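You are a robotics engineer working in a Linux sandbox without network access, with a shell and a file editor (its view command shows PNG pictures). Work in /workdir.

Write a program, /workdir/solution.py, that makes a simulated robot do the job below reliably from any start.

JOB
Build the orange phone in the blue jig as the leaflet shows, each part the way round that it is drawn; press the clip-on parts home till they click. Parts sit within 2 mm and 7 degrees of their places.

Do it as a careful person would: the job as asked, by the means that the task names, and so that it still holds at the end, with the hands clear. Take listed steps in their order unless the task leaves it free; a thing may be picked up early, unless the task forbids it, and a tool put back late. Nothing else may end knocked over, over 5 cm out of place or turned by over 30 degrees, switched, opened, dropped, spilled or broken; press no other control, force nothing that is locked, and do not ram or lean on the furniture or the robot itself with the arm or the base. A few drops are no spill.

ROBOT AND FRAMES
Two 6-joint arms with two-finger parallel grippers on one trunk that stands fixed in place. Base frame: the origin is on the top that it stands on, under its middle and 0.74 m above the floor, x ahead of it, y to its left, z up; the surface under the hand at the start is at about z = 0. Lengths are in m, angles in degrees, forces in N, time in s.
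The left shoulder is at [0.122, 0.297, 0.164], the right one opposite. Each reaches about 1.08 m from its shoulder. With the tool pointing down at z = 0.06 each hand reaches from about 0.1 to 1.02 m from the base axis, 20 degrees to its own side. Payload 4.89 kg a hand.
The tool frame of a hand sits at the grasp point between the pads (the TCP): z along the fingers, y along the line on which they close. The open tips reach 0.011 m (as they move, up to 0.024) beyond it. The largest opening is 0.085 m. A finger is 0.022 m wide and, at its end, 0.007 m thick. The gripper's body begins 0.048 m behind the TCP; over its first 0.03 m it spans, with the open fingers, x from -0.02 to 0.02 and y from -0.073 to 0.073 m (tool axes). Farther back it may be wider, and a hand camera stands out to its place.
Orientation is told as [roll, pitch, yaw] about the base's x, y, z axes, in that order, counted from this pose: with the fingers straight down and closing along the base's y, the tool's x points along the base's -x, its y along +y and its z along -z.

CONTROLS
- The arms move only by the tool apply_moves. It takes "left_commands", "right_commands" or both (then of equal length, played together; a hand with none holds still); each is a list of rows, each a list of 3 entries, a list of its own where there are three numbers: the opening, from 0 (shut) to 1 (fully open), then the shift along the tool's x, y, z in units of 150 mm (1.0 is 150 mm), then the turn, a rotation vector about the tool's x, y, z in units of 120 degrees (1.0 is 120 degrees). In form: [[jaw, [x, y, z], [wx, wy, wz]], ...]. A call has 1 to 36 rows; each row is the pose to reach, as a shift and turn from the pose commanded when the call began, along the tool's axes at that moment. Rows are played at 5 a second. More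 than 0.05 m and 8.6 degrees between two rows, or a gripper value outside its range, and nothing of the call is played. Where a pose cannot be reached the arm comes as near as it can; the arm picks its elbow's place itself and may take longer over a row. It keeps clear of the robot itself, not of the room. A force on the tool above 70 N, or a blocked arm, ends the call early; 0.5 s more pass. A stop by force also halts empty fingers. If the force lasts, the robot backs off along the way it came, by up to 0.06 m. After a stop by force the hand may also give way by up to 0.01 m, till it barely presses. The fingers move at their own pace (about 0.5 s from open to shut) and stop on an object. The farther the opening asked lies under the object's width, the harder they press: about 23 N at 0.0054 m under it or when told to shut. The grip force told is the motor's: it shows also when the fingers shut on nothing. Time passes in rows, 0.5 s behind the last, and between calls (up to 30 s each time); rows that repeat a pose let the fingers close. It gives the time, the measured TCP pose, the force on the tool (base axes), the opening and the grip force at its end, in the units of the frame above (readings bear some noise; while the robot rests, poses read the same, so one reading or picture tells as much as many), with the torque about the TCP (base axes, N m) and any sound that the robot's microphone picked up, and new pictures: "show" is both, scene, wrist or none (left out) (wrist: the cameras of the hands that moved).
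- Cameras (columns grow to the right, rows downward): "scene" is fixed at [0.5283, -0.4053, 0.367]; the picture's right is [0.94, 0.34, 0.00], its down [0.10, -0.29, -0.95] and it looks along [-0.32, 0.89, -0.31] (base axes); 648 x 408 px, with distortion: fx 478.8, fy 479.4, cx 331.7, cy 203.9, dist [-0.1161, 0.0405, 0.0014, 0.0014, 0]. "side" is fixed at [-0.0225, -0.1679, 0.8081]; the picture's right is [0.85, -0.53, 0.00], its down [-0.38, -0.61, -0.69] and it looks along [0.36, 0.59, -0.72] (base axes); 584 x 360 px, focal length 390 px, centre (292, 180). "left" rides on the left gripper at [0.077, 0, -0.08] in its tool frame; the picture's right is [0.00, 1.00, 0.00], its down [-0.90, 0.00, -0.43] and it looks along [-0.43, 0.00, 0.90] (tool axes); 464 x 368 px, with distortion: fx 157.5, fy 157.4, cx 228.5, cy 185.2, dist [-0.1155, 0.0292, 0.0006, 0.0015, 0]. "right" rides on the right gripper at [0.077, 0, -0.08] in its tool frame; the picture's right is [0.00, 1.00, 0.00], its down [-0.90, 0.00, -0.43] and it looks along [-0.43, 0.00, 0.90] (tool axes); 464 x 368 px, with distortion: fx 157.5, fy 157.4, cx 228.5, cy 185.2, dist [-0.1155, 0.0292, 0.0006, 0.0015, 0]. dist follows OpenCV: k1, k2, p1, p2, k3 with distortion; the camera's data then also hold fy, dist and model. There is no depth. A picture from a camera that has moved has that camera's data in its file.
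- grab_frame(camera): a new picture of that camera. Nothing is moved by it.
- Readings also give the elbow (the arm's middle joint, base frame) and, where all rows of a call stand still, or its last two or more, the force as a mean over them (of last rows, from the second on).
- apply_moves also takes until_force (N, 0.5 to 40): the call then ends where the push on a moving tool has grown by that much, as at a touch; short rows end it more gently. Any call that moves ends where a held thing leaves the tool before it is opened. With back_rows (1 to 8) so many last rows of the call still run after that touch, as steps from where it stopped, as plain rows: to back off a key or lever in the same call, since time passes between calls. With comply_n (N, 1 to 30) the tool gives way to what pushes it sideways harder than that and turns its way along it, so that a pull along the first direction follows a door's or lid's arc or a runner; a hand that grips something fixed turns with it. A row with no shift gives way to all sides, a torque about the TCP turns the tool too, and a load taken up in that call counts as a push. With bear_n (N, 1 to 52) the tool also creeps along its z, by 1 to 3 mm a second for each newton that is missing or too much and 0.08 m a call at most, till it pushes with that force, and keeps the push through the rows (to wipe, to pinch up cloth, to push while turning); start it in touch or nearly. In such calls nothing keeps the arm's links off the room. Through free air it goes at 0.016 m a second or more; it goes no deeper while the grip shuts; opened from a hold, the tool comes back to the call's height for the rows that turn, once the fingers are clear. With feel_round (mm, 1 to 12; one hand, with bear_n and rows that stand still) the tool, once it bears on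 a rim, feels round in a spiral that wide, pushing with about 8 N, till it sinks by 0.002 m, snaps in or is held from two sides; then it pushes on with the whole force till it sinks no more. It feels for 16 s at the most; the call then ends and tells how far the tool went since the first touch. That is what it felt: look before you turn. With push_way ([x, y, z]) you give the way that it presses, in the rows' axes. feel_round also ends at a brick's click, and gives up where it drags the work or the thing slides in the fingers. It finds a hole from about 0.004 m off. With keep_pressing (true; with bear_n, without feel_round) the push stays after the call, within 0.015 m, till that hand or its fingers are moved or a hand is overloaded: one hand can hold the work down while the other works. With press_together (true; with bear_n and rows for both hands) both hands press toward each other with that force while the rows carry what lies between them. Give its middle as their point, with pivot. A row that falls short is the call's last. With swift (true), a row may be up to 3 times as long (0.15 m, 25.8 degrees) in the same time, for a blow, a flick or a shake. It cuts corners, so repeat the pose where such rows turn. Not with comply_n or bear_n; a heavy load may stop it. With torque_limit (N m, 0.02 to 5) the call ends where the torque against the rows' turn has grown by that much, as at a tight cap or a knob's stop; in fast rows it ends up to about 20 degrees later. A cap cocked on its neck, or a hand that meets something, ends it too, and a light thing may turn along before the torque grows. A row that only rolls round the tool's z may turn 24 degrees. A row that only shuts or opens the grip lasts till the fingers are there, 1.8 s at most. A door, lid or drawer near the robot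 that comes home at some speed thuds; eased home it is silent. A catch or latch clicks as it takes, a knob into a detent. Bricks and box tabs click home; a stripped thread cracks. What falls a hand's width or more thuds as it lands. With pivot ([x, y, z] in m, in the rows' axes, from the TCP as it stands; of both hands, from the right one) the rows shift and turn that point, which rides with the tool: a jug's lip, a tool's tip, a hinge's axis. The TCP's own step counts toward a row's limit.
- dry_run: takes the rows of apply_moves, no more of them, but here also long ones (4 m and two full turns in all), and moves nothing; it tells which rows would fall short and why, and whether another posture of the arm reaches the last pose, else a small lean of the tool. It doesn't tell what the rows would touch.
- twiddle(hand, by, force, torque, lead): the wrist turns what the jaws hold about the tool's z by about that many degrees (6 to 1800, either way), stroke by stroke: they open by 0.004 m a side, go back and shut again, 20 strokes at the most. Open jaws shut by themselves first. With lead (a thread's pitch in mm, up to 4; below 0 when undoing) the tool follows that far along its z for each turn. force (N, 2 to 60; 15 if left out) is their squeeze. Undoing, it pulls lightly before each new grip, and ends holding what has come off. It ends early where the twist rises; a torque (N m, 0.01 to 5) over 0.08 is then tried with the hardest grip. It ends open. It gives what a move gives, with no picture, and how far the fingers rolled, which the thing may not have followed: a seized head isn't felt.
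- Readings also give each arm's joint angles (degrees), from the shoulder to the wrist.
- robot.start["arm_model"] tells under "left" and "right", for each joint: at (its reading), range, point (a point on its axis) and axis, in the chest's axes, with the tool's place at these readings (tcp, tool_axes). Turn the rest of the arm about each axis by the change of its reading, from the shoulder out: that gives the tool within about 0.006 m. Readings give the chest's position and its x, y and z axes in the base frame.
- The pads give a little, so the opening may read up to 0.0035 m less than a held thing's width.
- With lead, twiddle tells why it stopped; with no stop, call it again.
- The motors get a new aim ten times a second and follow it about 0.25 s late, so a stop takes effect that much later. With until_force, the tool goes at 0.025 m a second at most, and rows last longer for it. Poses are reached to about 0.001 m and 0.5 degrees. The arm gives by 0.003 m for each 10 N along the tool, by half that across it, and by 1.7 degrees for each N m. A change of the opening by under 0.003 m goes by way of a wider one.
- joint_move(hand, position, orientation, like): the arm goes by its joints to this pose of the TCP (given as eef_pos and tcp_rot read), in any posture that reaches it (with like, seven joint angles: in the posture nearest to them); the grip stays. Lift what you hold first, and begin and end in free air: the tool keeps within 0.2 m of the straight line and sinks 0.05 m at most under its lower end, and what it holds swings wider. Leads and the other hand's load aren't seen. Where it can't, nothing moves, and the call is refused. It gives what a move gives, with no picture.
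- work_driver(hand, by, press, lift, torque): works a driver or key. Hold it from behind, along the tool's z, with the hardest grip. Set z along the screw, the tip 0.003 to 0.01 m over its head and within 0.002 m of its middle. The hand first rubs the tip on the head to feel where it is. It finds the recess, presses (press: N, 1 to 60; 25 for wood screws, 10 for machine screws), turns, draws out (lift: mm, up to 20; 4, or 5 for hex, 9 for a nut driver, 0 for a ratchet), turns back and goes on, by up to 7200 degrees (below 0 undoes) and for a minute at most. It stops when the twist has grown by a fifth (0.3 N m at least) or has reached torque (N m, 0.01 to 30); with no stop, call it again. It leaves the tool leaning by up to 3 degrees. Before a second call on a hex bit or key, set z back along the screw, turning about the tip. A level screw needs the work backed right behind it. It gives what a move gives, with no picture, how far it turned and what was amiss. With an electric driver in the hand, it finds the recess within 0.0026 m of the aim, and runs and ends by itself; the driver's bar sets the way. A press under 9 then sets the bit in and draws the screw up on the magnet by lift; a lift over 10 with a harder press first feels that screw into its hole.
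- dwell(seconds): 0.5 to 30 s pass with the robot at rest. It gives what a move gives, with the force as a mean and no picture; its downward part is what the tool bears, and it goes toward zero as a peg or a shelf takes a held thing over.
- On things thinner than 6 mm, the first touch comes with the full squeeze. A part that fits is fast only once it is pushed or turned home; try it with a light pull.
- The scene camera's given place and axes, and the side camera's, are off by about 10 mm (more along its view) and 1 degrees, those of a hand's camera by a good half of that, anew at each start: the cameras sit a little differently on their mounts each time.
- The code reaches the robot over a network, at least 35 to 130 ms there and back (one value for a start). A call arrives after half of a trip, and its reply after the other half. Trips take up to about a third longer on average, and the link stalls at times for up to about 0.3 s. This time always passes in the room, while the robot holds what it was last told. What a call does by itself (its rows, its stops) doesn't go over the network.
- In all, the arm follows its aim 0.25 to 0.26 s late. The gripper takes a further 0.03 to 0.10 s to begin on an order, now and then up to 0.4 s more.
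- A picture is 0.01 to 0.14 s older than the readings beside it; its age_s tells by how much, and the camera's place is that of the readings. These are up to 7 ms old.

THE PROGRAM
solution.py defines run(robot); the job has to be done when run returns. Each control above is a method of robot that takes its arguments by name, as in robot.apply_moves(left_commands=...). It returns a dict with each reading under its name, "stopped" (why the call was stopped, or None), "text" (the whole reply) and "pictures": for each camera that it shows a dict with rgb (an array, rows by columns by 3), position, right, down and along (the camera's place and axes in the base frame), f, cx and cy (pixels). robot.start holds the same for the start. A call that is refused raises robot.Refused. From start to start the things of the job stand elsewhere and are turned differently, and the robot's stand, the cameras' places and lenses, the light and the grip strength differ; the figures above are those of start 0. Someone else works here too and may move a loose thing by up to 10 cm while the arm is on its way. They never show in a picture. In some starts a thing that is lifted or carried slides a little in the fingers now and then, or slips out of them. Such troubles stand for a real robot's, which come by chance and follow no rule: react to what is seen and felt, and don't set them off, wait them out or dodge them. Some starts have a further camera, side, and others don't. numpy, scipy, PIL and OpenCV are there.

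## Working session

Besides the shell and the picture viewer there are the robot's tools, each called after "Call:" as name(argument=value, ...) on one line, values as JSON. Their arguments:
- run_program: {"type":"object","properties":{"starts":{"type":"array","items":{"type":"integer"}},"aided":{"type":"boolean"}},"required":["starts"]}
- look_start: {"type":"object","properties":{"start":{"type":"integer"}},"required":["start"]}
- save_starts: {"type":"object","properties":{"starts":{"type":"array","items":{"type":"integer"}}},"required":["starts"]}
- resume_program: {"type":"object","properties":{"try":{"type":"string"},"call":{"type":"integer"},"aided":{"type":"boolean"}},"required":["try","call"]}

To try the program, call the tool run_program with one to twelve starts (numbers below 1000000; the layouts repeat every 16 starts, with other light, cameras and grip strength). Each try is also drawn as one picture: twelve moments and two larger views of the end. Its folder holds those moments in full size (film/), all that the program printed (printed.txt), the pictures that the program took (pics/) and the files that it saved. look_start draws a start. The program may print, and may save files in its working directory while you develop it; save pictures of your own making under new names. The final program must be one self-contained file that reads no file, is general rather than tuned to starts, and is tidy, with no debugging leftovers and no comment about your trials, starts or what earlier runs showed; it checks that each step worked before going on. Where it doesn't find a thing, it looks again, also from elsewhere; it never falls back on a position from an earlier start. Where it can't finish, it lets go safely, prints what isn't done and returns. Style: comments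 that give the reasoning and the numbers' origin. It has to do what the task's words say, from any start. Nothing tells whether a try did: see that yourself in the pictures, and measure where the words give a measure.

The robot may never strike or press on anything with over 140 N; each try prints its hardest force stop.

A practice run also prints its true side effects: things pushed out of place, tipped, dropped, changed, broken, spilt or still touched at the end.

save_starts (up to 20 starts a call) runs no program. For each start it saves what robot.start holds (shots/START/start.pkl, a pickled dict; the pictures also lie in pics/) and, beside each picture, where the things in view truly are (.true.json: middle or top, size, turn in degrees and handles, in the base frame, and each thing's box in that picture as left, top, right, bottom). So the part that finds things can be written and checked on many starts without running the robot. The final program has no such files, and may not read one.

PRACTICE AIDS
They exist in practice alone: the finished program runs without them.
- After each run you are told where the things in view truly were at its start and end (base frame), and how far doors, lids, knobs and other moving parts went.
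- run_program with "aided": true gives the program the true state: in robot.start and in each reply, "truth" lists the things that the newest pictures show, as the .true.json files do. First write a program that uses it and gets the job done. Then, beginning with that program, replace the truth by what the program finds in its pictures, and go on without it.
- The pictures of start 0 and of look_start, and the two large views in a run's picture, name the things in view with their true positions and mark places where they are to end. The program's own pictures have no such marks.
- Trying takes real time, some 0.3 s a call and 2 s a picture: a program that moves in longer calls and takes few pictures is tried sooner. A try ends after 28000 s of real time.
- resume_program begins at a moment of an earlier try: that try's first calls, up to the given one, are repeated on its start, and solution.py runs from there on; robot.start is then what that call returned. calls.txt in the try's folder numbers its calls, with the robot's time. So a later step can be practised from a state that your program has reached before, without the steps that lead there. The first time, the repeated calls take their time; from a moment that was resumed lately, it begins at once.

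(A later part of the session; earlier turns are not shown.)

Call:
run_program(starts=[142,143,144,145,146,147,148,149,150,151,152,153])

```text
start 142: the program ran to its end; ended at 1470 s after 926 calls; force stops 0; side effects: none; picture: runs/053_start142/film.png
truly, at the start (base frame, m): phone frame middle [0.129, 0.715, 0.017], turned -86.0 degrees; earpiece middle [0.251, 0.013, 0.016], turned -68.0 degrees; selfie camera middle [0.364, 0.062, 0.016], turned -68.0 degrees; headphone jack middle [0.194, -0.012, 0.016], turned -68.0 degrees; loudspeaker middle [0.169, 0.045, 0.016], turned -63.0 degrees; vibration motor middle [0.283, 0.094, 0.015], turned -66.0 degrees; green main board middle [0.137, 0.588, 0.015], turned -85.0 degrees; blue port board middle [0.235, 0.55, 0.015], turned -90.0 degrees; teal battery middle [0.221, 0.759, 0.016], turned -82.0 degrees; fingerprint reader middle [0.307, 0.037, 0.015], turned -69.0 degrees; main camera middle [0.145, 0.102, 0.016], turned -68.0 degrees; wide camera middle [0.315, 0.176, 0.016], turned -65.0 degrees; square shield middle [0.202, 0.127, 0.015], turned -70.0 degrees; copper shield middle [0.34, 0.119, 0.015], turned -70.0 degrees; card reader middle [0.251, 0.531, 0.008], turned -42.0 degrees; orange link strip middle [0.328, 0.581, 0.013], turned -83.0 degrees
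truly, at the end (base frame, m): phone frame middle [0.33, 0.335, 0.02], turned -90.0 degrees; teal battery middle [0.331, 0.318, 0.022], turned -90.0 degrees; fingerprint reader middle [0.33, 0.355, 0.031], turned -95.0 degrees; large bracket middle [0.33, 0.364, 0.025], turned -90.0 degrees; small bracket middle [0.33, 0.281, 0.024], turned -90.0 degrees; orange back cover middle [0.33, 0.335, 0.026], turned -90.0 degrees; camera bezel middle [0.339, 0.375, 0.034], turned -90.0 degrees; leaflet middle [0.577, 0.374, 0.133], turned -90.0 degrees; narrow parts board middle [0.254, 0.082, 0.007], turned -67.0 degrees; open pink phone middle [0.452, -0.37, 0.017], turned -86.0 degrees; green silicone pad middle [0.36, -0.37, 0.016], turned -91.0 degrees; long parts board middle [0.36, -0.37, 0.007], turned -90.0 degrees; new screen middle [0.268, -0.37, 0.015], turned -91.0 degrees
phone frame: in place
headphone jack: in place
earpiece: in place
selfie camera: in place
vibration motor: in place
  loudspeaker: the left arm was stopped on its way: stopped in row 14 (left hand): the held thing left the tool; the commanded pose is now the measured one
  the fingers stand 11.0 mm apart instead of 16.6
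  loudspeaker: the fingers stand 11.7 mm apart instead of 16.6
loudspeaker: in place
main board: in place
port board: in place
wide camera: in place, clicked home
main camera: in place, clicked home
square shield: in place, clicked home
card reader: in place, clicked home
copper shield: in place, clicked home
battery: in place
link strip: in place, clicked home
large bracket: in place, clicked home
small bracket: in place, clicked home
fingerprint reader: in place
back cover: in place, clicked home
camera cover: in place, clicked home
The phone is built.

start 143: the program ran to its end; ended at 1372 s after 867 calls; force stops 0; side effects: none; picture: runs/053_start143/film.png
truly, at the start (base frame, m): phone frame middle [0.239, 0.245, 0.017], turned -84.0 degrees; earpiece middle [0.291, -0.425, 0.016], turned -67.0 degrees; selfie camera middle [0.403, -0.373, 0.016], turned -66.0 degrees; headphone jack middle [0.234, -0.451, 0.016], turned -66.0 degrees; loudspeaker middle [0.208, -0.394, 0.016], turned -62.0 degrees; vibration motor middle [0.321, -0.343, 0.015], turned -64.0 degrees; green main board middle [0.251, 0.119, 0.015], turned -83.0 degrees; blue port board middle [0.35, 0.083, 0.015], turned -88.0 degrees; teal battery middle [0.33, 0.292, 0.016], turned -81.0 degrees; fingerprint reader middle [0.347, -0.399, 0.015], turned -68.0 degrees; main camera middle [0.183, -0.338, 0.016], turned -67.0 degrees; wide camera middle [0.352, -0.261, 0.016], turned -64.0 degrees; square shield middle [0.239, -0.312, 0.015], turned -68.0 degrees; copper shield middle [0.378, -0.317, 0.015], turned -69.0 degrees; orange link strip middle [0.442, 0.118, 0.013], turned -82.0 degrees; large bracket middle [0.264, -0.1, 0.01], turned 165.0 degrees
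truly, at the end (base frame, m): phone frame middle [0.33, -0.065, 0.02], turned -90.0 degrees; green main board middle [0.33, -0.036, 0.023], turned -90.0 degrees; teal battery middle [0.33, -0.082, 0.022], turned -90.0 degrees; fingerprint reader middle [0.33, -0.045, 0.031], turned -68.0 degrees; orange link strip middle [0.32, -0.082, 0.025], turned -90.0 degrees; large bracket middle [0.33, -0.036, 0.025], turned -90.0 degrees; small bracket middle [0.33, -0.119, 0.024], turned -90.0 degrees; orange back cover middle [0.33, -0.065, 0.026], turned -90.0 degrees; camera bezel middle [0.339, -0.025, 0.034], turned -90.0 degrees; leaflet middle [0.613, -0.072, 0.133], turned -88.0 degrees; wide parts board middle [0.34, 0.193, 0.007], turned -84.0 degrees; narrow parts board middle [0.293, -0.356, 0.007], turned -65.0 degrees
phone frame: in place
headphone jack: in place
earpiece: in place
selfie camera: in place
vibration motor: in place
loudspeaker: in place
main board: in place
port board: in place
wide camera: in place, clicked home
main camera: in place, clicked home
square shield: in place, clicked home
card reader: in place, clicked home
copper shield: in place, clicked home
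battery: in place
link strip: in place, clicked home
large bracket: in place, clicked home
small bracket: in place, clicked home
fingerprint reader: in place
back cover: in place, clicked home
camera cover: in place, clicked home
The phone is built.

start 144: the program ran to its end; ended at 1575 s after 1006 calls; force stops 0; side effects: none; picture: runs/053_start144/film.png
truly, at the start (base frame, m): phone frame middle [0.224, 0.846, 0.017], turned -97.0 degrees; earpiece middle [0.159, 0.139, 0.016], turned -126.0 degrees; selfie camera middle [0.26, 0.067, 0.016], turned -126.0 degrees; headphone jack middle [0.108, 0.175, 0.016], turned -126.0 degrees; loudspeaker middle [0.144, 0.225, 0.016], turned -121.0 degrees; vibration motor middle [0.245, 0.154, 0.015], turned -124.0 degrees; green main board middle [0.207, 0.72, 0.015], turned -96.0 degrees; blue port board middle [0.295, 0.663, 0.015], turned -102.0 degrees; teal battery middle [0.323, 0.871, 0.016], turned -94.0 degrees; fingerprint reader middle [0.21, 0.103, 0.015], turned -128.0 degrees; main camera middle [0.18, 0.276, 0.016], turned -127.0 degrees; wide camera middle [0.332, 0.169, 0.016], turned -124.0 degrees; square shield middle [0.231, 0.24, 0.015], turned -128.0 degrees; copper shield middle [0.296, 0.118, 0.015], turned -129.0 degrees; card reader middle [0.614, 0.176, 0.002], turned 17.0 degrees; orange link strip middle [0.392, 0.675, 0.013], turned -95.0 degrees
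truly, at the end (base frame, m): phone frame middle [0.33, 0.435, 0.02], turned -90.0 degrees; earpiece middle [0.33, 0.494, 0.022], turned -90.0 degrees; selfie camera middle [0.348, 0.494, 0.022], turned -90.0 degrees; headphone jack middle [0.313, 0.493, 0.022], turned -90.0 degrees; loudspeaker middle [0.347, 0.381, 0.022], turned -90.0 degrees; green main board middle [0.33, 0.465, 0.023], turned -90.0 degrees; fingerprint reader middle [0.33, 0.455, 0.031], turned -126.0 degrees; main camera middle [0.347, 0.475, 0.025], turned 180.0 degrees; wide camera middle [0.33, 0.475, 0.025], turned -90.0 degrees; square shield middle [0.337, 0.457, 0.024], turned -90.0 degrees; copper shield middle [0.314, 0.472, 0.024], turned -90.0 degrees; orange link strip middle [0.32, 0.418, 0.025], turned -91.0 degrees; large bracket middle [0.33, 0.465, 0.025], turned -90.0 degrees; orange back cover middle [0.33, 0.435, 0.026], turned -90.0 degrees; camera bezel middle [0.339, 0.475, 0.034], turned -91.0 degrees; leaflet middle [0.578, 0.44, 0.133], turned -90.0 degrees
phone frame: in place
headphone jack: in place
earpiece: in place
selfie camera: in place
vibration motor: in place
loudspeaker: in place
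main board: in place
port board: in place
wide camera: in place, clicked home
main camera: in place, clicked home
square shield: in place, clicked home
card reader: in place, clicked home
copper shield: in place, clicked home
battery: in place
link strip: in place, clicked home
large bracket: in place, clicked home
small bracket: in place, clicked home
fingerprint reader: in place
back cover: in place, clicked home
camera cover: in place, clicked home
The phone is built.

start 145: the program ran to its end; ended at 1320 s after 873 calls; force stops 0; side effects: none; picture: runs/053_start145/film.png
truly, at the start (base frame, m): phone frame middle [0.266, 0.404, 0.017], turned -88.0 degrees; earpiece middle [0.315, -0.236, 0.016], turned -73.0 degrees; selfie camera middle [0.433, -0.197, 0.016], turned -73.0 degrees; headphone jack middle [0.256, -0.255, 0.016], turned -73.0 degrees; loudspeaker middle [0.237, -0.196, 0.016], turned -68.0 degrees; vibration motor middle [0.355, -0.158, 0.015], turned -71.0 degrees; green main board middle [0.269, 0.277, 0.015], turned -87.0 degrees; blue port board middle [0.365, 0.234, 0.015], turned -93.0 degrees; teal battery middle [0.361, 0.444, 0.016], turned -85.0 degrees; fingerprint reader middle [0.374, -0.217, 0.015], turned -74.0 degrees; main camera middle [0.218, -0.138, 0.016], turned -73.0 degrees; wide camera middle [0.394, -0.079, 0.016], turned -70.0 degrees; square shield middle [0.276, -0.118, 0.015], turned -75.0 degrees; copper shield middle [0.414, -0.138, 0.015], turned -75.0 degrees; card reader middle [0.248, 0.17, 0.002], turned 82.0 degrees; orange link strip middle [0.46, 0.261, 0.013], turned -86.0 degrees
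truly, at the end (base frame, m): phone frame middle [0.33, 0.085, 0.02], turned -90.0 degrees; loudspeaker middle [0.347, 0.031, 0.022], turned -90.0 degrees; green main board middle [0.33, 0.114, 0.023], turned -90.0 degrees; blue port board middle [0.327, 0.03, 0.023], turned -92.0 degrees; teal battery middle [0.33, 0.068, 0.022], turned -90.0 degrees; fingerprint reader middle [0.33, 0.105, 0.031], turned -75.0 degrees; main camera middle [0.347, 0.125, 0.025], turned -90.0 degrees; square shield middle [0.337, 0.106, 0.024], turned -90.0 degrees; orange link strip middle [0.32, 0.068, 0.025], turned -89.0 degrees; large bracket middle [0.33, 0.114, 0.025], turned -90.0 degrees; small bracket middle [0.33, 0.031, 0.024], turned 89.0 degrees; orange back cover middle [0.33, 0.085, 0.026], turned -90.0 degrees; camera bezel middle [0.339, 0.125, 0.034], turned -90.0 degrees; narrow parts board middle [0.325, -0.167, 0.007], turned -72.0 degrees; leaflet middle [0.619, 0.085, 0.133], turned -90.0 degrees; wide parts board middle [0.363, 0.344, 0.007], turned -89.0 degrees
phone frame: in place
headphone jack: in place
earpiece: in place
selfie camera: in place
vibration motor: in place
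loudspeaker: in place
main board: in place
port board: in place
wide camera: in place, clicked home
main camera: in place, clicked home
  square shield: it does not show where it was seen
square shield: in place, clicked home
card reader: in place, clicked home
copper shield: in place, clicked home
battery: in place
link strip: in place, clicked home
large bracket: in place, clicked home
small bracket: in place, clicked home
fingerprint reader: in place
back cover: in place, clicked home
camera cover: in place, clicked home
The phone is built.

start 146: the program ran to its end; ended at 1311 s after 839 calls; force stops 0; side effects: none; picture: runs/053_start146/film.png
truly, at the start (base frame, m): phone frame middle [0.168, 0.226, 0.017], turned -82.0 degrees; earpiece middle [0.183, -0.318, 0.016], turned -96.0 degrees; selfie camera middle [0.306, -0.327, 0.016], turned -95.0 degrees; headphone jack middle [0.121, -0.313, 0.016], turned -95.0 degrees; loudspeaker middle [0.126, -0.251, 0.016], turned -90.0 degrees; vibration motor middle [0.249, -0.261, 0.015], turned -93.0 degrees; green main board middle [0.185, 0.1, 0.015], turned -81.0 degrees; blue port board middle [0.286, 0.069, 0.015], turned -86.0 degrees; teal battery middle [0.256, 0.277, 0.016], turned -78.0 degrees; fingerprint reader middle [0.245, -0.322, 0.015], turned -97.0 degrees; main camera middle [0.13, -0.189, 0.016], turned -96.0 degrees; wide camera middle [0.316, -0.203, 0.016], turned -93.0 degrees; square shield middle [0.192, -0.194, 0.015], turned -97.0 degrees; copper shield middle [0.311, -0.265, 0.015], turned -98.0 degrees; card reader middle [0.437, -0.356, 0.002], turned -113.0 degrees; orange link strip middle [0.376, 0.107, 0.013], turned -79.0 degrees
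truly, at the end (base frame, m): phone frame middle [0.33, -0.065, 0.02], turned -90.0 degrees; loudspeaker middle [0.347, -0.119, 0.022], turned -89.0 degrees; green main board middle [0.33, -0.036, 0.023], turned -90.0 degrees; blue port board middle [0.327, -0.119, 0.023], turned -90.0 degrees; teal battery middle [0.33, -0.082, 0.022], turned -90.0 degrees; fingerprint reader middle [0.33, -0.044, 0.031], turned -97.0 degrees; main camera middle [0.347, -0.025, 0.025], turned -91.0 degrees; square shield middle [0.337, -0.044, 0.024], turned -90.0 degrees; orange link strip middle [0.32, -0.082, 0.025], turned -89.0 degrees; large bracket middle [0.33, -0.036, 0.025], turned -90.0 degrees; small bracket middle [0.33, -0.119, 0.024], turned 90.0 degrees; orange back cover middle [0.33, -0.065, 0.026], turned -90.0 degrees; camera bezel middle [0.339, -0.025, 0.034], turned -90.0 degrees; wide parts board middle [0.27, 0.178, 0.007], turned -82.0 degrees; leaflet middle [0.619, -0.065, 0.133], turned -90.0 degrees; narrow parts board middle [0.218, -0.258, 0.007], turned -94.0 degrees
phone frame: in place
headphone jack: in place
earpiece: in place
selfie camera: in place
vibration motor: in place
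loudspeaker: in place
main board: in place
port board: in place
wide camera: in place, clicked home
main camera: in place, clicked home
  square shield: it does not show where it was seen
square shield: in place, clicked home
card reader: in place, clicked home
copper shield: in place, clicked home
battery: in place
link strip: in place, clicked home
large bracket: in place, clicked home
small bracket: in place, clicked home
fingerprint reader: in place
back cover: in place, clicked home
camera cover: in place, clicked home
The phone is built.

start 147: the program ran to its end; ended at 1265 s after 821 calls; force stops 0; side effects: none; picture: runs/053_start147/film.png
truly, at the start (base frame, m): phone frame middle [0.247, 0.308, 0.017], turned -101.0 degrees; earpiece middle [0.322, -0.4, 0.016], turned -69.0 degrees; selfie camera middle [0.437, -0.354, 0.016], turned -69.0 degrees; headphone jack middle [0.265, -0.423, 0.016], turned -69.0 degrees; loudspeaker middle [0.242, -0.366, 0.016], turned -64.0 degrees; vibration motor middle [0.357, -0.319, 0.015], turned -67.0 degrees; green main board middle [0.223, 0.183, 0.015], turned -99.0 degrees; blue port board middle [0.308, 0.121, 0.015], turned -105.0 degrees; teal battery middle [0.348, 0.327, 0.016], turned -97.0 degrees; fingerprint reader middle [0.38, -0.377, 0.015], turned -70.0 degrees; main camera middle [0.219, -0.308, 0.016], turned -69.0 degrees; wide camera middle [0.391, -0.239, 0.016], turned -67.0 degrees; square shield middle [0.276, -0.285, 0.015], turned -71.0 degrees; copper shield middle [0.414, -0.296, 0.015], turned -72.0 degrees; card reader middle [0.234, -0.43, 0.008], turned 129.0 degrees; orange link strip middle [0.406, 0.128, 0.013], turned -98.0 degrees
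truly, at the end (base frame, m): phone frame middle [0.33, -0.065, 0.02], turned -90.0 degrees; loudspeaker middle [0.347, -0.119, 0.022], turned -90.0 degrees; green main board middle [0.33, -0.036, 0.023], turned -90.0 degrees; blue port board middle [0.327, -0.119, 0.023], turned -90.0 degrees; teal battery middle [0.33, -0.082, 0.022], turned -90.0 degrees; fingerprint reader middle [0.33, -0.045, 0.031], turned -71.0 degrees; main camera middle [0.347, -0.025, 0.025], turned -90.0 degrees; wide camera middle [0.33, -0.025, 0.025], turned -90.0 degrees; square shield middle [0.337, -0.044, 0.024], turned -91.0 degrees; orange link strip middle [0.32, -0.082, 0.025], turned -90.0 degrees; large bracket middle [0.33, -0.036, 0.025], turned -90.0 degrees; small bracket middle [0.33, -0.119, 0.024], turned -90.0 degrees; orange back cover middle [0.33, -0.065, 0.026], turned -90.0 degrees; camera bezel middle [0.339, -0.025, 0.034], turned -90.0 degrees; wide parts board middle [0.329, 0.229, 0.007], turned -101.0 degrees; narrow parts board middle [0.328, -0.331, 0.007], turned -68.0 degrees
phone frame: in place
headphone jack: in place
earpiece: in place
selfie camera: in place
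vibration motor: in place
  looking from elsewhere: no clear way for the left arm to [ 0.3   -0.413  0.07 ]
  looking from elsewhere: no clear way for the left arm to [ 0.3   -0.413  0.07 ]
  looking from elsewhere: no clear way for the left arm to [ 0.268 -0.435  0.07 ]
  the left hand gets no view of [ 0.242 -0.365  0.012]
loudspeaker: in place
main board: in place
port board: in place
wide camera: in place, clicked home
main camera: in place, clicked home
square shield: in place, clicked home
card reader: in place, clicked home
copper shield: in place, clicked home
battery: in place
link strip: in place, clicked home
large bracket: in place, clicked home
small bracket: in place, clicked home
fingerprint reader: in place
back cover: in place, clicked home
camera cover: in place, clicked home
The phone is built.

start 148: the program ran to its end; ended at 1305 s after 894 calls; force stops 0; side effects: none; picture: runs/053_start148/film.png
truly, at the start (base frame, m): phone frame middle [0.218, 0.454, 0.017], turned -91.0 degrees; earpiece middle [0.176, -0.201, 0.016], turned -93.0 degrees; selfie camera middle [0.3, -0.205, 0.016], turned -93.0 degrees; headphone jack middle [0.114, -0.198, 0.016], turned -93.0 degrees; loudspeaker middle [0.117, -0.136, 0.016], turned -88.0 degrees; vibration motor middle [0.241, -0.141, 0.015], turned -91.0 degrees; green main board middle [0.215, 0.327, 0.015], turned -90.0 degrees; blue port board middle [0.309, 0.28, 0.015], turned -95.0 degrees; teal battery middle [0.313, 0.49, 0.016], turned -87.0 degrees; fingerprint reader middle [0.238, -0.203, 0.015], turned -95.0 degrees; main camera middle [0.119, -0.074, 0.016], turned -94.0 degrees; wide camera middle [0.305, -0.082, 0.016], turned -91.0 degrees;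 square shield middle [0.181, -0.077, 0.015], turned -95.0 degrees; copper shield middle [0.303, -0.143, 0.015], turned -96.0 degrees; card reader middle [0.133, 0.19, 0.002], turned 38.0 degrees; orange link strip middle [0.404, 0.303, 0.013], turned -89.0 degrees
truly, at the end (base frame, m): phone frame middle [0.28, 0.135, 0.02], turned -90.0 degrees; loudspeaker middle [0.297, 0.081, 0.022], turned -90.0 degrees; green main board middle [0.28, 0.164, 0.023], turned -90.0 degrees; blue port board middle [0.277, 0.081, 0.023], turned -90.0 degrees; teal battery middle [0.28, 0.118, 0.022], turned -90.0 degrees; fingerprint reader middle [0.28, 0.156, 0.031], turned -95.0 degrees; main camera middle [0.297, 0.175, 0.025], turned -90.0 degrees; square shield middle [0.287, 0.156, 0.024], turned -90.0 degrees; orange link strip middle [0.27, 0.118, 0.025], turned -90.0 degrees; large bracket middle [0.28, 0.165, 0.025], turned -90.0 degrees; small bracket middle [0.28, 0.082, 0.024], turned -90.0 degrees; orange back cover middle [0.28, 0.135, 0.026], turned -90.0 degrees; camera bezel middle [0.289, 0.175, 0.034], turned -91.0 degrees; narrow parts board middle [0.21, -0.14, 0.007], turned -92.0 degrees; leaflet middle [0.564, 0.15, 0.133], turned -89.0 degrees; wide parts board middle [0.311, 0.39, 0.007], turned -91.0 degrees
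phone frame: in place
headphone jack: in place
earpiece: in place
selfie camera: in place
vibration motor: in place
loudspeaker: in place
main board: in place
port board: in place
wide camera: in place, clicked home
main camera: in place, clicked home
  square shield: it does not show where it was seen
square shield: in place, clicked home
card reader: in place, clicked home
copper shield: in place, clicked home
battery: in place
link strip: in place, clicked home
large bracket: in place, clicked home
small bracket: in place, clicked home
fingerprint reader: in place
back cover: in place, clicked home
camera cover: in place, clicked home
The phone is built.

start 149: the program ran to its end; ended at 1344 s after 869 calls; force stops 0; side effects: none; picture: runs/053_start149/film.png
truly, at the start (base frame, m): phone frame middle [0.213, 0.458, 0.017], turned -90.0 degrees; earpiece middle [0.183, -0.193, 0.016], turned -93.0 degrees; selfie camera middle [0.307, -0.198, 0.016], turned -93.0 degrees; headphone jack middle [0.121, -0.191, 0.016], turned -93.0 degrees; loudspeaker middle [0.124, -0.129, 0.016], turned -88.0 degrees; vibration motor middle [0.247, -0.133, 0.015], turned -91.0 degrees; green main board middle [0.213, 0.331, 0.015], turned -89.0 degrees; blue port board middle [0.308, 0.286, 0.015], turned -94.0 degrees; teal battery middle [0.308, 0.496, 0.016], turned -86.0 degrees; fingerprint reader middle [0.245, -0.195, 0.015], turned -95.0 degrees; main camera middle [0.126, -0.067, 0.016], turned -94.0 degrees; wide camera middle [0.312, -0.074, 0.016], turned -91.0 degrees; square shield middle [0.188, -0.069, 0.015], turned -95.0 degrees; copper shield middle [0.309, -0.136, 0.015], turned -96.0 degrees; card reader middle [0.131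, 0.114, 0.002], turned 42.0 degrees; orange link strip middle [0.403, 0.311, 0.013], turned -87.0 degrees
truly, at the end (base frame, m): phone frame middle [0.28, 0.135, 0.02], turned -90.0 degrees; loudspeaker middle [0.297, 0.081, 0.022], turned -90.0 degrees; teal battery middle [0.28, 0.118, 0.022], turned -90.0 degrees; fingerprint reader middle [0.28, 0.156, 0.031], turned -96.0 degrees; main camera middle [0.297, 0.175, 0.025], turned -90.0 degrees; square shield middle [0.287, 0.157, 0.024], turned -90.0 degrees; orange link strip middle [0.27, 0.118, 0.025], turned -90.0 degrees; large bracket middle [0.28, 0.165, 0.025], turned -90.0 degrees; small bracket middle [0.28, 0.082, 0.024], turned -90.0 degrees; orange back cover middle [0.28, 0.135, 0.026], turned -90.0 degrees; camera bezel middle [0.289, 0.175, 0.034], turned -90.0 degrees; narrow parts board middle [0.216, -0.132, 0.007], turned -92.0 degrees; leaflet middle [0.569, 0.135, 0.133], turned -90.0 degrees; wide parts board middle [0.308, 0.396, 0.007], turned -90.0 degrees
phone frame: in place
headphone jack: in place
earpiece: in place
selfie camera: in place
vibration motor: in place
loudspeaker: in place
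main board: in place
port board: in place
wide camera: in place, clicked home
main camera: in place, clicked home
  square shield: it does not show where it was seen
square shield: in place, clicked home
card reader: in place, clicked home
copper shield: in place, clicked home
battery: in place
link strip: in place, clicked home
large bracket: in place, clicked home
  small bracket: it does not show where it was seen
small bracket: in place, clicked home
fingerprint reader: in place
back cover: in place, clicked home
camera cover: in place, clicked home
The phone is built.

start 150: the program ran to its end; ended at 1425 s after 896 calls; force stops 0; side effects: none; picture: runs/053_start150/film.png
truly, at the start (base frame, m): phone frame middle [0.216, 0.386, 0.017], turned -89.0 degrees; earpiece middle [0.249, -0.24, 0.016], turned -103.0 degrees; selfie camera middle [0.37, -0.265, 0.016], turned -103.0 degrees; headphone jack middle [0.188, -0.227, 0.016], turned -103.0 degrees; loudspeaker middle [0.201, -0.167, 0.016], turned -98.0 degrees; vibration motor middle [0.322, -0.192, 0.015], turned -101.0 degrees; green main board middle [0.218, 0.259, 0.015], turned -87.0 degrees; blue port board middle [0.314, 0.216, 0.015], turned -93.0 degrees; teal battery middle [0.31, 0.425, 0.016], turned -85.0 degrees; fingerprint reader middle [0.309, -0.253, 0.015], turned -104.0 degrees; main camera middle [0.213, -0.106, 0.016], turned -103.0 degrees; wide camera middle [0.395, -0.144, 0.016], turned -100.0 degrees; square shield middle [0.274, -0.119, 0.015], turned -105.0 degrees; copper shield middle [0.383, -0.205, 0.015], turned -105.0 degrees; card reader middle [0.366, -0.236, 0.008], turned 15.0 degrees; orange link strip middle [0.409, 0.242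, 0.013], turned -86.0 degrees
truly, at the end (base frame, m): phone frame middle [0.28, 0.035, 0.02], turned -90.0 degrees; earpiece middle [0.28, 0.093, 0.022], turned -90.0 degrees; headphone jack middle [0.263, 0.092, 0.022], turned -90.0 degrees; loudspeaker middle [0.296, -0.019, 0.022], turned -90.0 degrees; green main board middle [0.28, 0.064, 0.023], turned -90.0 degrees; blue port board middle [0.277, -0.019, 0.023], turned -89.0 degrees; teal battery middle [0.28, 0.018, 0.022], turned -90.0 degrees; fingerprint reader middle [0.28, 0.055, 0.031], turned -103.0 degrees; main camera middle [0.297, 0.075, 0.025], turned -90.0 degrees; wide camera middle [0.28, 0.075, 0.025], turned -90.0 degrees; square shield middle [0.287, 0.056, 0.024], turned -90.0 degrees; orange link strip middle [0.27, 0.018, 0.025], turned -89.0 degrees; large bracket middle [0.28, 0.064, 0.025], turned -90.0 degrees; small bracket middle [0.28, -0.019, 0.024], turned -90.0 degrees; orange back cover middle [0.28, 0.035, 0.026], turned -90.0 degrees; camera bezel middle [0.289, 0.075, 0.034], turned -90.0 degrees
phone frame: in place
headphone jack: in place
earpiece: in place
selfie camera: in place
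vibration motor: in place
loudspeaker: in place
main board: in place
port board: in place
wide camera: in place, clicked home
main camera: in place, clicked home
square shield: in place, clicked home
card reader: in place, clicked home
copper shield: in place, clicked home
battery: in place
link strip: in place, clicked home
large bracket: in place, clicked home
small bracket: in place, clicked home
fingerprint reader: in place
back cover: in place, clicked home
camera cover: in place, clicked home
The phone is built.

start 151: the program ran to its end; ended at 1568 s after 961 calls; force stops 0; side effects: none; picture: runs/053_start151/film.png
truly, at the start (base frame, m): phone frame middle [0.179, 0.671, 0.017], turned -73.0 degrees; earpiece middle [0.221, 0.038, 0.016], turned -76.0 degrees; selfie camera middle [0.341, 0.07, 0.016], turned -76.0 degrees; headphone jack middle [0.161, 0.022, 0.016], turned -76.0 degrees; loudspeaker middle [0.145, 0.082, 0.016], turned -71.0 degrees; vibration motor middle [0.265, 0.114, 0.015], turned -74.0 degrees; green main board middle [0.215, 0.549, 0.015], turned -72.0 degrees; blue port board middle [0.319, 0.533, 0.015], turned -78.0 degrees; teal battery middle [0.26, 0.734, 0.016], turned -70.0 degrees; fingerprint reader middle [0.281, 0.054, 0.015], turned -77.0 degrees; main camera middle [0.129, 0.142, 0.016], turned -76.0 degrees; wide camera middle [0.309, 0.19, 0.016], turned -74.0 degrees; square shield middle [0.189, 0.158, 0.015], turned -78.0 degrees; copper shield middle [0.325, 0.13, 0.015], turned -79.0 degrees; card reader middle [0.144, 0.292, 0.002], turned -38.0 degrees; orange link strip middle [0.403, 0.583, 0.013], turned -71.0 degrees
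truly, at the end (base frame, m): earpiece middle [0.33, 0.394, 0.022], turned -90.0 degrees; headphone jack middle [0.314, 0.392, 0.022], turned -90.0 degrees; loudspeaker middle [0.347, 0.281, 0.022], turned -90.0 degrees; blue port board middle [0.328, 0.281, 0.023], turned -91.0 degrees; fingerprint reader middle [0.33, 0.355, 0.031], turned -78.0 degrees; main camera middle [0.347, 0.375, 0.025], turned -90.0 degrees; square shield middle [0.337, 0.357, 0.024], turned -90.0 degrees; orange link strip middle [0.32, 0.318, 0.025], turned -91.0 degrees; large bracket middle [0.33, 0.365, 0.025], turned -91.0 degrees; small bracket middle [0.33, 0.282, 0.024], turned -90.0 degrees; orange back cover middle [0.33, 0.335, 0.026], turned -90.0 degrees; camera bezel middle [0.339, 0.375, 0.034], turned -91.0 degrees; narrow parts board middle [0.235, 0.106, 0.007], turned -75.0 degrees; new screen middle [0.268, -0.37, 0.015], turned -91.0 degrees; green silicone pad middle [0.36, -0.37, 0.016], turned -91.0 degrees; leaflet middle [0.59, 0.414, 0.133], turned -93.0 degrees
phone frame: in place
headphone jack: in place
earpiece: in place
selfie camera: in place
vibration motor: in place
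loudspeaker: in place
main board: in place
port board: in place
wide camera: in place, clicked home
main camera: in place, clicked home
square shield: in place, clicked home
card reader: in place, clicked home
copper shield: in place, clicked home
  battery: the left arm was stopped on its way: stopped in row 22 (left hand): the held thing left the tool; the commanded pose is now the measured one
  the fingers stand 46.4 mm apart instead of 51.6
  battery: the fingers stand 42.3 mm apart instead of 47.4
battery: in place
link strip: in place, clicked home
large bracket: in place, clicked home
small bracket: in place, clicked home
fingerprint reader: in place
back cover: in place, clicked home
camera cover: in place, clicked home
The phone is built.

start 152: the program ran to its end; ended at 1359 s after 913 calls; force stops 0; side effects: none; picture: runs/053_start152/film.png
truly, at the start (base frame, m): phone frame middle [0.259, 0.294, 0.017], turned -93.0 degrees; earpiece middle [0.282, -0.388, 0.016], turned -106.0 degrees; selfie camera middle [0.402, -0.419, 0.016], turned -106.0 degrees; headphone jack middle [0.222, -0.372, 0.016], turned -105.0 degrees; loudspeaker middle [0.237, -0.312, 0.016], turned -101.0 degrees; vibration motor middle [0.357, -0.343, 0.015], turned -103.0 degrees; green main board middle [0.253, 0.167, 0.015], turned -92.0 degrees; blue port board middle [0.345, 0.118, 0.015], turned -97.0 degrees; teal battery middle [0.356, 0.327, 0.016], turned -89.0 degrees; fingerprint reader middle [0.342, -0.403, 0.015], turned -107.0 degrees; main camera middle [0.253, -0.252, 0.016], turned -106.0 degrees; wide camera middle [0.433, -0.299, 0.016], turned -103.0 degrees; square shield middle [0.313, -0.268, 0.015], turned -107.0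 degrees; copper shield middle [0.417, -0.359, 0.015], turned -108.0 degrees; card reader middle [0.463, -0.189, 0.002], turned -56.0 degrees; orange link strip middle [0.441, 0.138, 0.013], turned -90.0 degrees
truly, at the end (base frame, m): phone frame middle [0.33, -0.065, 0.02], turned -90.0 degrees; fingerprint reader middle [0.33, -0.045, 0.031], turned -106.0 degrees; main camera middle [0.347, -0.025, 0.025], turned -90.0 degrees; wide camera middle [0.33, -0.025, 0.025], turned -90.0 degrees; large bracket middle [0.33, -0.036, 0.025], turned -90.0 degrees; small bracket middle [0.33, -0.119, 0.024], turned 91.0 degrees; orange back cover middle [0.33, -0.065, 0.026], turned -90.0 degrees; camera bezel middle [0.339, -0.025, 0.034], turned -91.0 degrees; wide parts board middle [0.351, 0.227, 0.007], turned -93.0 degrees; narrow parts board middle [0.327, -0.335, 0.007], turned -104.0 degrees; leaflet middle [0.62, -0.101, 0.133], turned -91.0 degrees
phone frame: in place
headphone jack: in place
earpiece: in place
selfie camera: in place
vibration motor: in place
  looking from elsewhere: no clear way for the left arm to [ 0.244 -0.382  0.075]
  looking from elsewhere: no clear way for the left arm to [ 0.244 -0.382  0.075]
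  looking from elsewhere: no clear way for the left arm to [ 0.209 -0.376  0.075]
  the left hand gets no view of [ 0.238 -0.313  0.012]
loudspeaker: in place
main board: in place
port board: in place
wide camera: in place, clicked home
main camera: in place, clicked home
square shield: in place, clicked home
  card reader: it does not show where it was seen
card reader: in place, clicked home
copper shield: in place, clicked home
battery: in place
link strip: in place, clicked home
large bracket: in place, clicked home
small bracket: in place, clicked home
fingerprint reader: in place
back cover: in place, clicked home
camera cover: in place, clicked home
The phone is built.

start 153: the program ran to its end; ended at 1325 s after 908 calls; force stops 0; side effects: none; picture: runs/053_start153/film.png
truly, at the start (base frame, m): phone frame middle [0.18, 0.311, 0.017], turned -87.0 degrees; earpiece middle [0.335, -0.345, 0.016], turned -91.0 degrees; selfie camera middle [0.459, -0.344, 0.016], turned -91.0 degrees; headphone jack middle [0.273, -0.345, 0.016], turned -90.0 degrees; loudspeaker middle [0.273, -0.283, 0.016], turned -86.0 degrees; vibration motor middle [0.397, -0.282, 0.015], turned -88.0 degrees; green main board middle [0.185, 0.184, 0.015], turned -86.0 degrees; blue port board middle [0.282, 0.143, 0.015], turned -92.0 degrees; teal battery middle [0.273, 0.353, 0.016], turned -84.0 degrees; fingerprint reader middle [0.397, -0.344, 0.015], turned -92.0 degrees; main camera middle [0.272, -0.221, 0.016], turned -91.0 degrees; wide camera middle [0.458, -0.22, 0.016], turned -88.0 degrees; square shield middle [0.334, -0.221, 0.015], turned -92.0 degrees; copper shield middle [0.459, -0.282, 0.015], turned -93.0 degrees; card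 reader middle [0.147, -0.117, 0.002], turned 81.0 degrees; orange link strip middle [0.376, 0.172, 0.013], turned -85.0 degrees
truly, at the end (base frame, m): phone frame middle [0.33, -0.065, 0.02], turned -90.0 degrees; earpiece middle [0.33, -0.006, 0.022], turned -90.0 degrees; selfie camera middle [0.347, -0.007, 0.022], turned -90.0 degrees; headphone jack middle [0.313, -0.007, 0.022], turned -90.0 degrees; loudspeaker middle [0.347, -0.119, 0.022], turned -90.0 degrees; green main board middle [0.331, -0.036, 0.023], turned -90.0 degrees; blue port board middle [0.328, -0.119, 0.023], turned -90.0 degrees; teal battery middle [0.33, -0.082, 0.022], turned -90.0 degrees; fingerprint reader middle [0.331, -0.044, 0.031], turned -92.0 degrees; main camera middle [0.347, -0.025, 0.025], turned -90.0 degrees; wide camera middle [0.331, -0.025, 0.025], turned -90.0 degrees; square shield middle [0.337, -0.044, 0.024], turned -90.0 degrees; orange link strip middle [0.32, -0.082, 0.025], turned -90.0 degrees; large bracket middle [0.33, -0.035, 0.025], turned -90.0 degrees; small bracket middle [0.33, -0.118, 0.024], turned 90.0 degrees; orange back cover middle [0.33, -0.065, 0.026], turned -90.0 degrees
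phone frame: in place
headphone jack: in place
earpiece: in place
selfie camera: in place
vibration motor: in place
loudspeaker: in place
main board: in place
port board: in place
wide camera: in place, clicked home
main camera: in place, clicked home
  square shield: it does not show where it was seen
square shield: in place, clicked home
card reader: in place, clicked home
copper shield: in place, clicked home
battery: in place
link strip: in place, clicked home
large bracket: in place, clicked home
small bracket: in place, clicked home
fingerprint reader: in place
back cover: in place, clicked home
camera cover: in place, clicked home
The phone is built.
```

View /workdir/runs/053_start153/film.png

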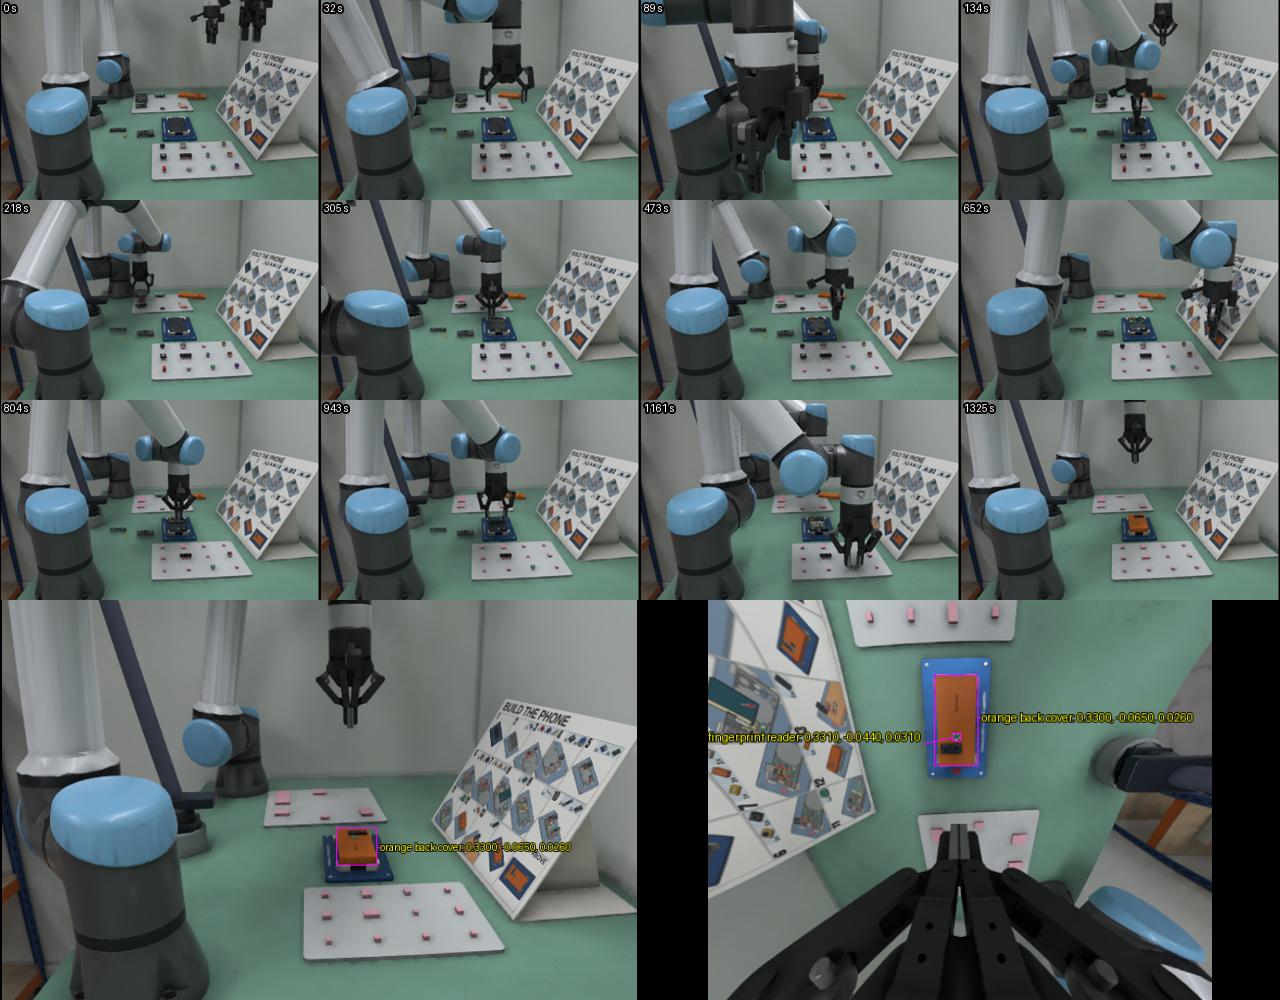

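```bash
cd /workdir && ls runs/053_start153 runs/053_start153/film; cat src/35_parts.py
```

```text
runs/053_start153:
calls.txt
film
film.png
pics
printed.txt
solution.py

runs/053_start153/film:
00_0s.png
01_32s.png
02_89s.png
03_134s.png
04_218s.png
05_305s.png
06_473s.png
07_652s.png
08_804s.png
09_943s.png
10_1161s.png
11_1325s.png
# ----------------------------------------------------------------------------------------------
# The jig and the parts. All sizes are in mm, measured in close pictures of the hand cameras.
# ----------------------------------------------------------------------------------------------
CORNERS = [(i, j) for i in BOTH for j in BOTH]


def rim(outline, bottom, top, colour="black", closed=True):
    """The thin walls round a pocket. They lean outward, so they funnel a part in."""
    walls = []
    for a, b in zip(outline[:None if closed else -1], np.roll(outline, -1, 0)):
        out = unit(np.array([b[1] - a[1], a[0] - b[0]]))
        foot = np.array([a, b, b + 0.7 * out, a + 0.7 * out])
        walls += solid(foot + 0.45 * out, bottom, top, colour, foot)
    return walls


def block(length, width, height, colour, *details):
    return Shape(height, solid(box(0, 0, length, width), 0, height, colour), *details)


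def bracket(length, *details):
    """A thin plate on two legs."""
    legs = [solid(box(0, s * 27.5, length - 2, 1), 0, 8, "leg") for s in BOTH]
    return Shape(8.8, *legs, solid(box(0, 0, length, 56.7), 8, 8.8, "black"), *details)


JIG_PAD = 15.8
JIG = Shape(
    7.9, solid(box(0, 0, 198, 111, 6), 0, 7.9, "blue"), mark(np.array([[-82, 10], [-96.3, 0], [-82, -10]]), 7.9, "red"),
    solid(box(0, 0, 133, 49), 7.9, JIG_PAD, "black"), mark(box(0, -46, 108, 8), 7.9, "text"),
    *[solid(disc(91 * i, 47 * j, 6.3), 7.9, 9, "steel") + solid(box(60.5 * i, 33.5 * j, 18, 4), 7.9, 20.7, "white")
      + solid(box(71.5 * i, 22.2 * j, 4, 18), 7.9, 20.7, "white") for i, j in CORNERS])

PLATE, POSTS, BOARD = 3.3, 5.0, 6.2         # heights of the frame's floor, its posts and the boards' faces
FRAME = Shape(
    PLATE, solid(box(0, 0, 138, 62, 5), 0, 1.6, "glass"), solid(box(0, 0, 133.7, 57.8, 4), 1.6, PLATE, "plate"),
    mark(np.array([[-32.5, -2], [-39.7, -7], [-32.5, -12]]), PLATE, "red"),
    *[rim(outline, PLATE, 5.3) for outline in (box(-57.5, -17, 13.6, 9.6), box(-58.5, 0, 9.6, 13.6),
                                               box(-58.5, 17, 10.6, 10.6), box(54, 16.5, 17.6, 17.6), disc(54, -19.5, 11.6))],
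    *[rim(([17, 0] + [i, j] * np.array([[24.3, 17.3], [24.3, 26.3], [15.3, 26.3]]))[::i * j], PLATE, 5.3, closed=False)
      for i, j in CORNERS],
    *[solid(disc(x, y, 4.6), PLATE, POSTS, "post") for x, y in ((-45, 21), (-29.5, 0), (-14, -21), (48, 3), (60, 3))],
    *[solid(disc(x, y, 4.6), PLATE, POSTS, "gold") + solid(disc(x, y, 0.8), POSTS, 7.5, "gold", disc(x, y, 2))
      for x, y in ((-45, -21), (-14, 21), (48, -8), (60, -8))])

MAIN_BOARD = block(
    38.6, 52.8, 1.2, "board", *[mark(disc(15.3 * s, 20.7 * s, 2.7), 1.2, "hole") for s in BOTH],
    rim(box(-10.5, 16.5, 14.4, 14.4), 1.2, 3), rim(box(-10.5, 0, 11.4, 11.4), 1.2, 3),
    rim(box(8.5, -9.5, 14.2, 8.2), 1.2, 3, "steel"), solid(box(14.5, -21, 4, 8), 1.2, 2.5, "white"),
    *[mark(outline, 1.2, "gold") for outline in (box(-10.5, 16.5, 9, 3), box(-10.5, 0, 6, 3), box(8, 6.5, 18, 18),
                                                 box(-7.5, -16, 10, 12), *[box(x, -9.5, 1.2, 5) for x in (4.5, 8.5, 12.5)])],
    solid(box(8, 6.5, 16, 16), 1.2, 3, "black"), solid(box(-7.5, -16, 8, 10), 1.2, 3, "black"))

PORT_BOARD = block(
    19.8, 17.6, 1.2, "navy", *[mark(disc(6 * s, -5, 2.8), 1.2, "hole") for s in BOTH],
    solid(box(-5.5, 3.1, 4, 8), 1.2, 2.5, "white"), solid(box(6.3, 3.1, 7.1, 8.6), 1.2, 4.3, "steel"))

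LINK_STRIP = Shape(
    1.7, solid(np.array([[-10, -14.1], [10, 7.1], [10, 14.1], [-10, -7.1]]), 1, 1.7, "orange"),
    *[solid(box(20 * s, 10.6 * s, 20.3, 7), 1, 1.7, "orange") + solid(box(31.75 * s, 10.6 * s, 6, 9), 0, 2.2, "black")
      + mark(box(31.75 * s, 10.6 * s, 5, 7.4), 2.2, "steel") for s in BOTH], sag=1)

BACK_COVER = Shape(
    13.5, solid(box(0, 0, 138, 62, 5), 0, 13.5, "orange"), rim(box(-40, 8.25, 15.3, 33.4), 13.5, 14.9, "rust"),
    *[mark(disc(x, y, diameter), 13.5, "hole") for x, y, diameter in ((-40, 16.5, 9.8), (-40, 0, 8.6), (-20.5, 0, 13.8))],
    mark(box(24, 0, 44, 12), 13.5, "text"))


class Part:
    """A part and its place in the phone.

    place: x, y and the foot's height in the frame's axes. symmetry: the turn (degrees) after which it
    looks the same, 0 if round. sides: length, width and top of the faces that the pads can hold.
    presses: the spots (x, y, height) on which it is pressed home. clips: whether it clicks in.
    handles: where a thin part can be held when it lies flat (x, y, the tips' height, width, way of closing).
    skew: the way of closing (degrees) for a part that is held by two opposite corners instead of its sides.
    """

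    def __init__(self, name, shape, place, symmetry, sides, presses=None, clips=False, handles=(), skew=0):
        self.name, self.shape, self.symmetry, self.clips, self.handles = name, shape, symmetry, clips, handles
        self.place, self.skew = Frame(np.array(place) * MM), skew
        self.sides = np.array(sides) * MM
        self.thin = sides[2] < 3                # the fingertips have to reach below its foot
        self.long = bool(shape.reach > 0.02)
        self.presses = np.array(presses) * MM if presses else np.array([[0, 0, shape.height]])

    @cached_property
    def tumbled(self):
        """The part as it may lie after a fall: face down, or on a side that is not too narrow to stand on."""
        ways = []
        for turn in ([180, 0, 0], [90, 0, 0], [0, 90, 0])[:1 if self.thin else 2 if self.symmetry < 180 else 3]:
            shape = self.shape.tumbled(turn_by(turn))
            sides = np.ptp(shape.points, axis=0) / MM
            if shape.reach < 0.036 and sides[2] < 5 * sides[:2].min():      # longer things do not turn over
                ways.append(Part(self.name, shape, (0, 0, 0), self.symmetry if turn[0] == 180 else 360, sides))
        return ways


def shield(length, width, colour, hole_x, hole_y):
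    return block(length, width, 3.9, colour, *[mark(disc(hole_x * i, hole_y * j, 1.15), 3.9, "vent") for i, j in CORNERS])


# In the leaflet's order. Within a step, each part comes while the fingers still have room beside it.
PARTS = [
    Part("phone frame", FRAME, (0, 0, 0), 360, (138, 62, 1.6), [(10, 0, PLATE)],
         handles=[(x, 0, 1.2, 57.8, 90) for x in (0, -20, 20, -39, 39)]),
    Part("headphone jack", block(12.6, 8.6, 5, "red", *[mark(box(0, 2 * s, 9, 1.1), 5, "gold") for s in BOTH]),
         (-57.5, -17, PLATE), 180, (12.6, 8.6, 5)),
    Part("earpiece", block(8.6, 12.6, 5, "white", mark(box(0, 0, 4, 9, 1.7), 5, "grey")),
         (-58.5, 0, PLATE), 180, (8.6, 12.6, 5)),
    Part("selfie camera", block(9.6, 9.6, 4.7, "purple", solid(disc(0, 0, 6.5), 4.7, 4.9, "black")),
         (-58.5, 17, PLATE), 90, (9.6, 9.6, 4.7)),
    Part("vibration motor", Shape(4, solid(disc(0, 0, 10.6), 0, 4, "steel"), mark(disc(0, 0, 8.4), 4, "azure")),
         (54, -19.5, PLATE + 0.5), 0, (10.6, 10.6, 4)),
    Part("loudspeaker", block(16.6, 16.6, 5, "black", mark(disc(0, 0, 13), 5, "grey")),
         (54, 16.5, PLATE), 90, (16.6, 16.6, 5)),
    Part("main board", MAIN_BOARD, (-29.5, 0, POSTS), 360, (38.6, 52.8, 1.1), [(4, 0, 3)],
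         handles=[(-10.5, 27, 1.2, 16.7, 0)]),
    Part("port board", PORT_BOARD, (54, -3, POSTS), 360, (19.8, 99, 1.2), [(5, 3, 4.3)], handles=[(6.3, 3.1, 1.2, 8.6, 90)]),
    Part("wide camera", block(10.6, 10.6, 4.3, "brass", solid(disc(0, 0, 7.7), 4.3, 5.8, "black")),
         (-40, 0, BOARD), 90, (10.6, 10.6, 4.2), clips=True),
    Part("main camera", block(13.6, 13.6, 4.2, "black", solid(disc(0, 0, 9.4), 4.2, 5.7, "ring"),
                              mark(disc(0, 0, 5.5), 5.7, "lens")),
         (-40, 16.5, BOARD), 90, (13.6, 13.6, 4.2), clips=True),
    Part("square shield", shield(17.7, 17.7, "steel", 4.5, 4.5), (-21.5, 6.5, BOARD), 90, (17.7, 17.7, 3.9), clips=True),
    Part("card reader", block(13.8, 7.9, 3.8, "yellow", mark(box(0, 0, 9, 4.9), 3.8, "steel")),
         (-21, -9.5, BOARD), 180, (13.8, 7.9, 3.8), clips=True),
    Part("copper shield", shield(9.8, 11.8, "copper", 2.5, 3), (-37, -16, BOARD), 180, (9.8, 11.8, 3.9), clips=True),
    Part("battery", block(47.4, 51.6, 5.3, "teal", mark(box(-19.6, 0, 7.1, 50.6), 5.3, "cream"),
                          mark(box(4, -1, 33.5, 41), 5.3, "text")),
         (17, 0, PLATE), 360, (47.4, 51.6, 5.3)),
    # The strip's ends do not face each other, so a squeeze on them would twist it out of the fingers.
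    Part("link strip", LINK_STRIP, (16.75, -10.5, 7.6), 180, (75.8, 99, 2), [(31.75 * s, 10.6 * s, 2.2) for s in BOTH],
         handles=[(0, 0, 0, 75.8, 23.5), *[(x * s, 10.6 * s, 0, 9, 90) for x in (31.75, 39) for s in BOTH]],
         clips=True, skew=23.5),
    Part("large bracket", bracket(38.7, mark(disc(-10.5, 16.5, 11.8), 8.8, "hole"), mark(disc(-10.5, 0, 10), 8.8, "hole"),
                                  mark(box(8, 21, 12, 3), 8.8, "gold"), mark(box(8, -19, 12, 8), 8.8, "gold"),
                                  rim(disc(8.9, 0, 12.5), 8.8, 10.3, "ring")),
         (-29.5, 0, PLATE), 360, (38.7, 56.7, 8.8), [(4, 0, 10.3)], clips=True),
    Part("small bracket", bracket(18.8, *[mark(box(0, 18 * s, 12, 6), 8.8, "gold") for s in BOTH]),
         (54, 0, PLATE), 180, (18.8, 56.7, 8.8), clips=True),
    Part("fingerprint reader", Shape(3.9, solid(disc(0, 0, 11.7), 0, 3.9, "green"), mark(disc(0, 0, 11.7), 3.9, "steel"),
                                     mark(disc(0, 0, 9.4), 3.91, "green")),
         (-20.6, 0, PLATE + 8.8), 0, (11.7, 11.7, 3.9)),
    Part("back cover", BACK_COVER, (0, 0, 2.5), 360, (138, 62, 13.5), [(0, 0, 13.5)], clips=True),
    Part("camera cover", Shape(3.9, solid(box(0, 0, 14.7, 32.6, 2), 0, 3.9, "slate"),
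                               *[mark(disc(0, 8.2 * s, 8.6), 3.9, "ring") for s in BOTH],
                               *[mark(disc(0, 8.2 * s, 5.5), 3.91, "lens") for s in BOTH]),
         (-40, 8.25, 16), 180, (14.7, 32.6, 3.9), clips=True),
]


def assembly(parts):
    """The shape of these parts in their places."""
    solids = [(part.place(top), part.place(foot), colour) for part in parts for top, foot, colour in part.shape.solids]
    return Shape(POSTS, solids)
```

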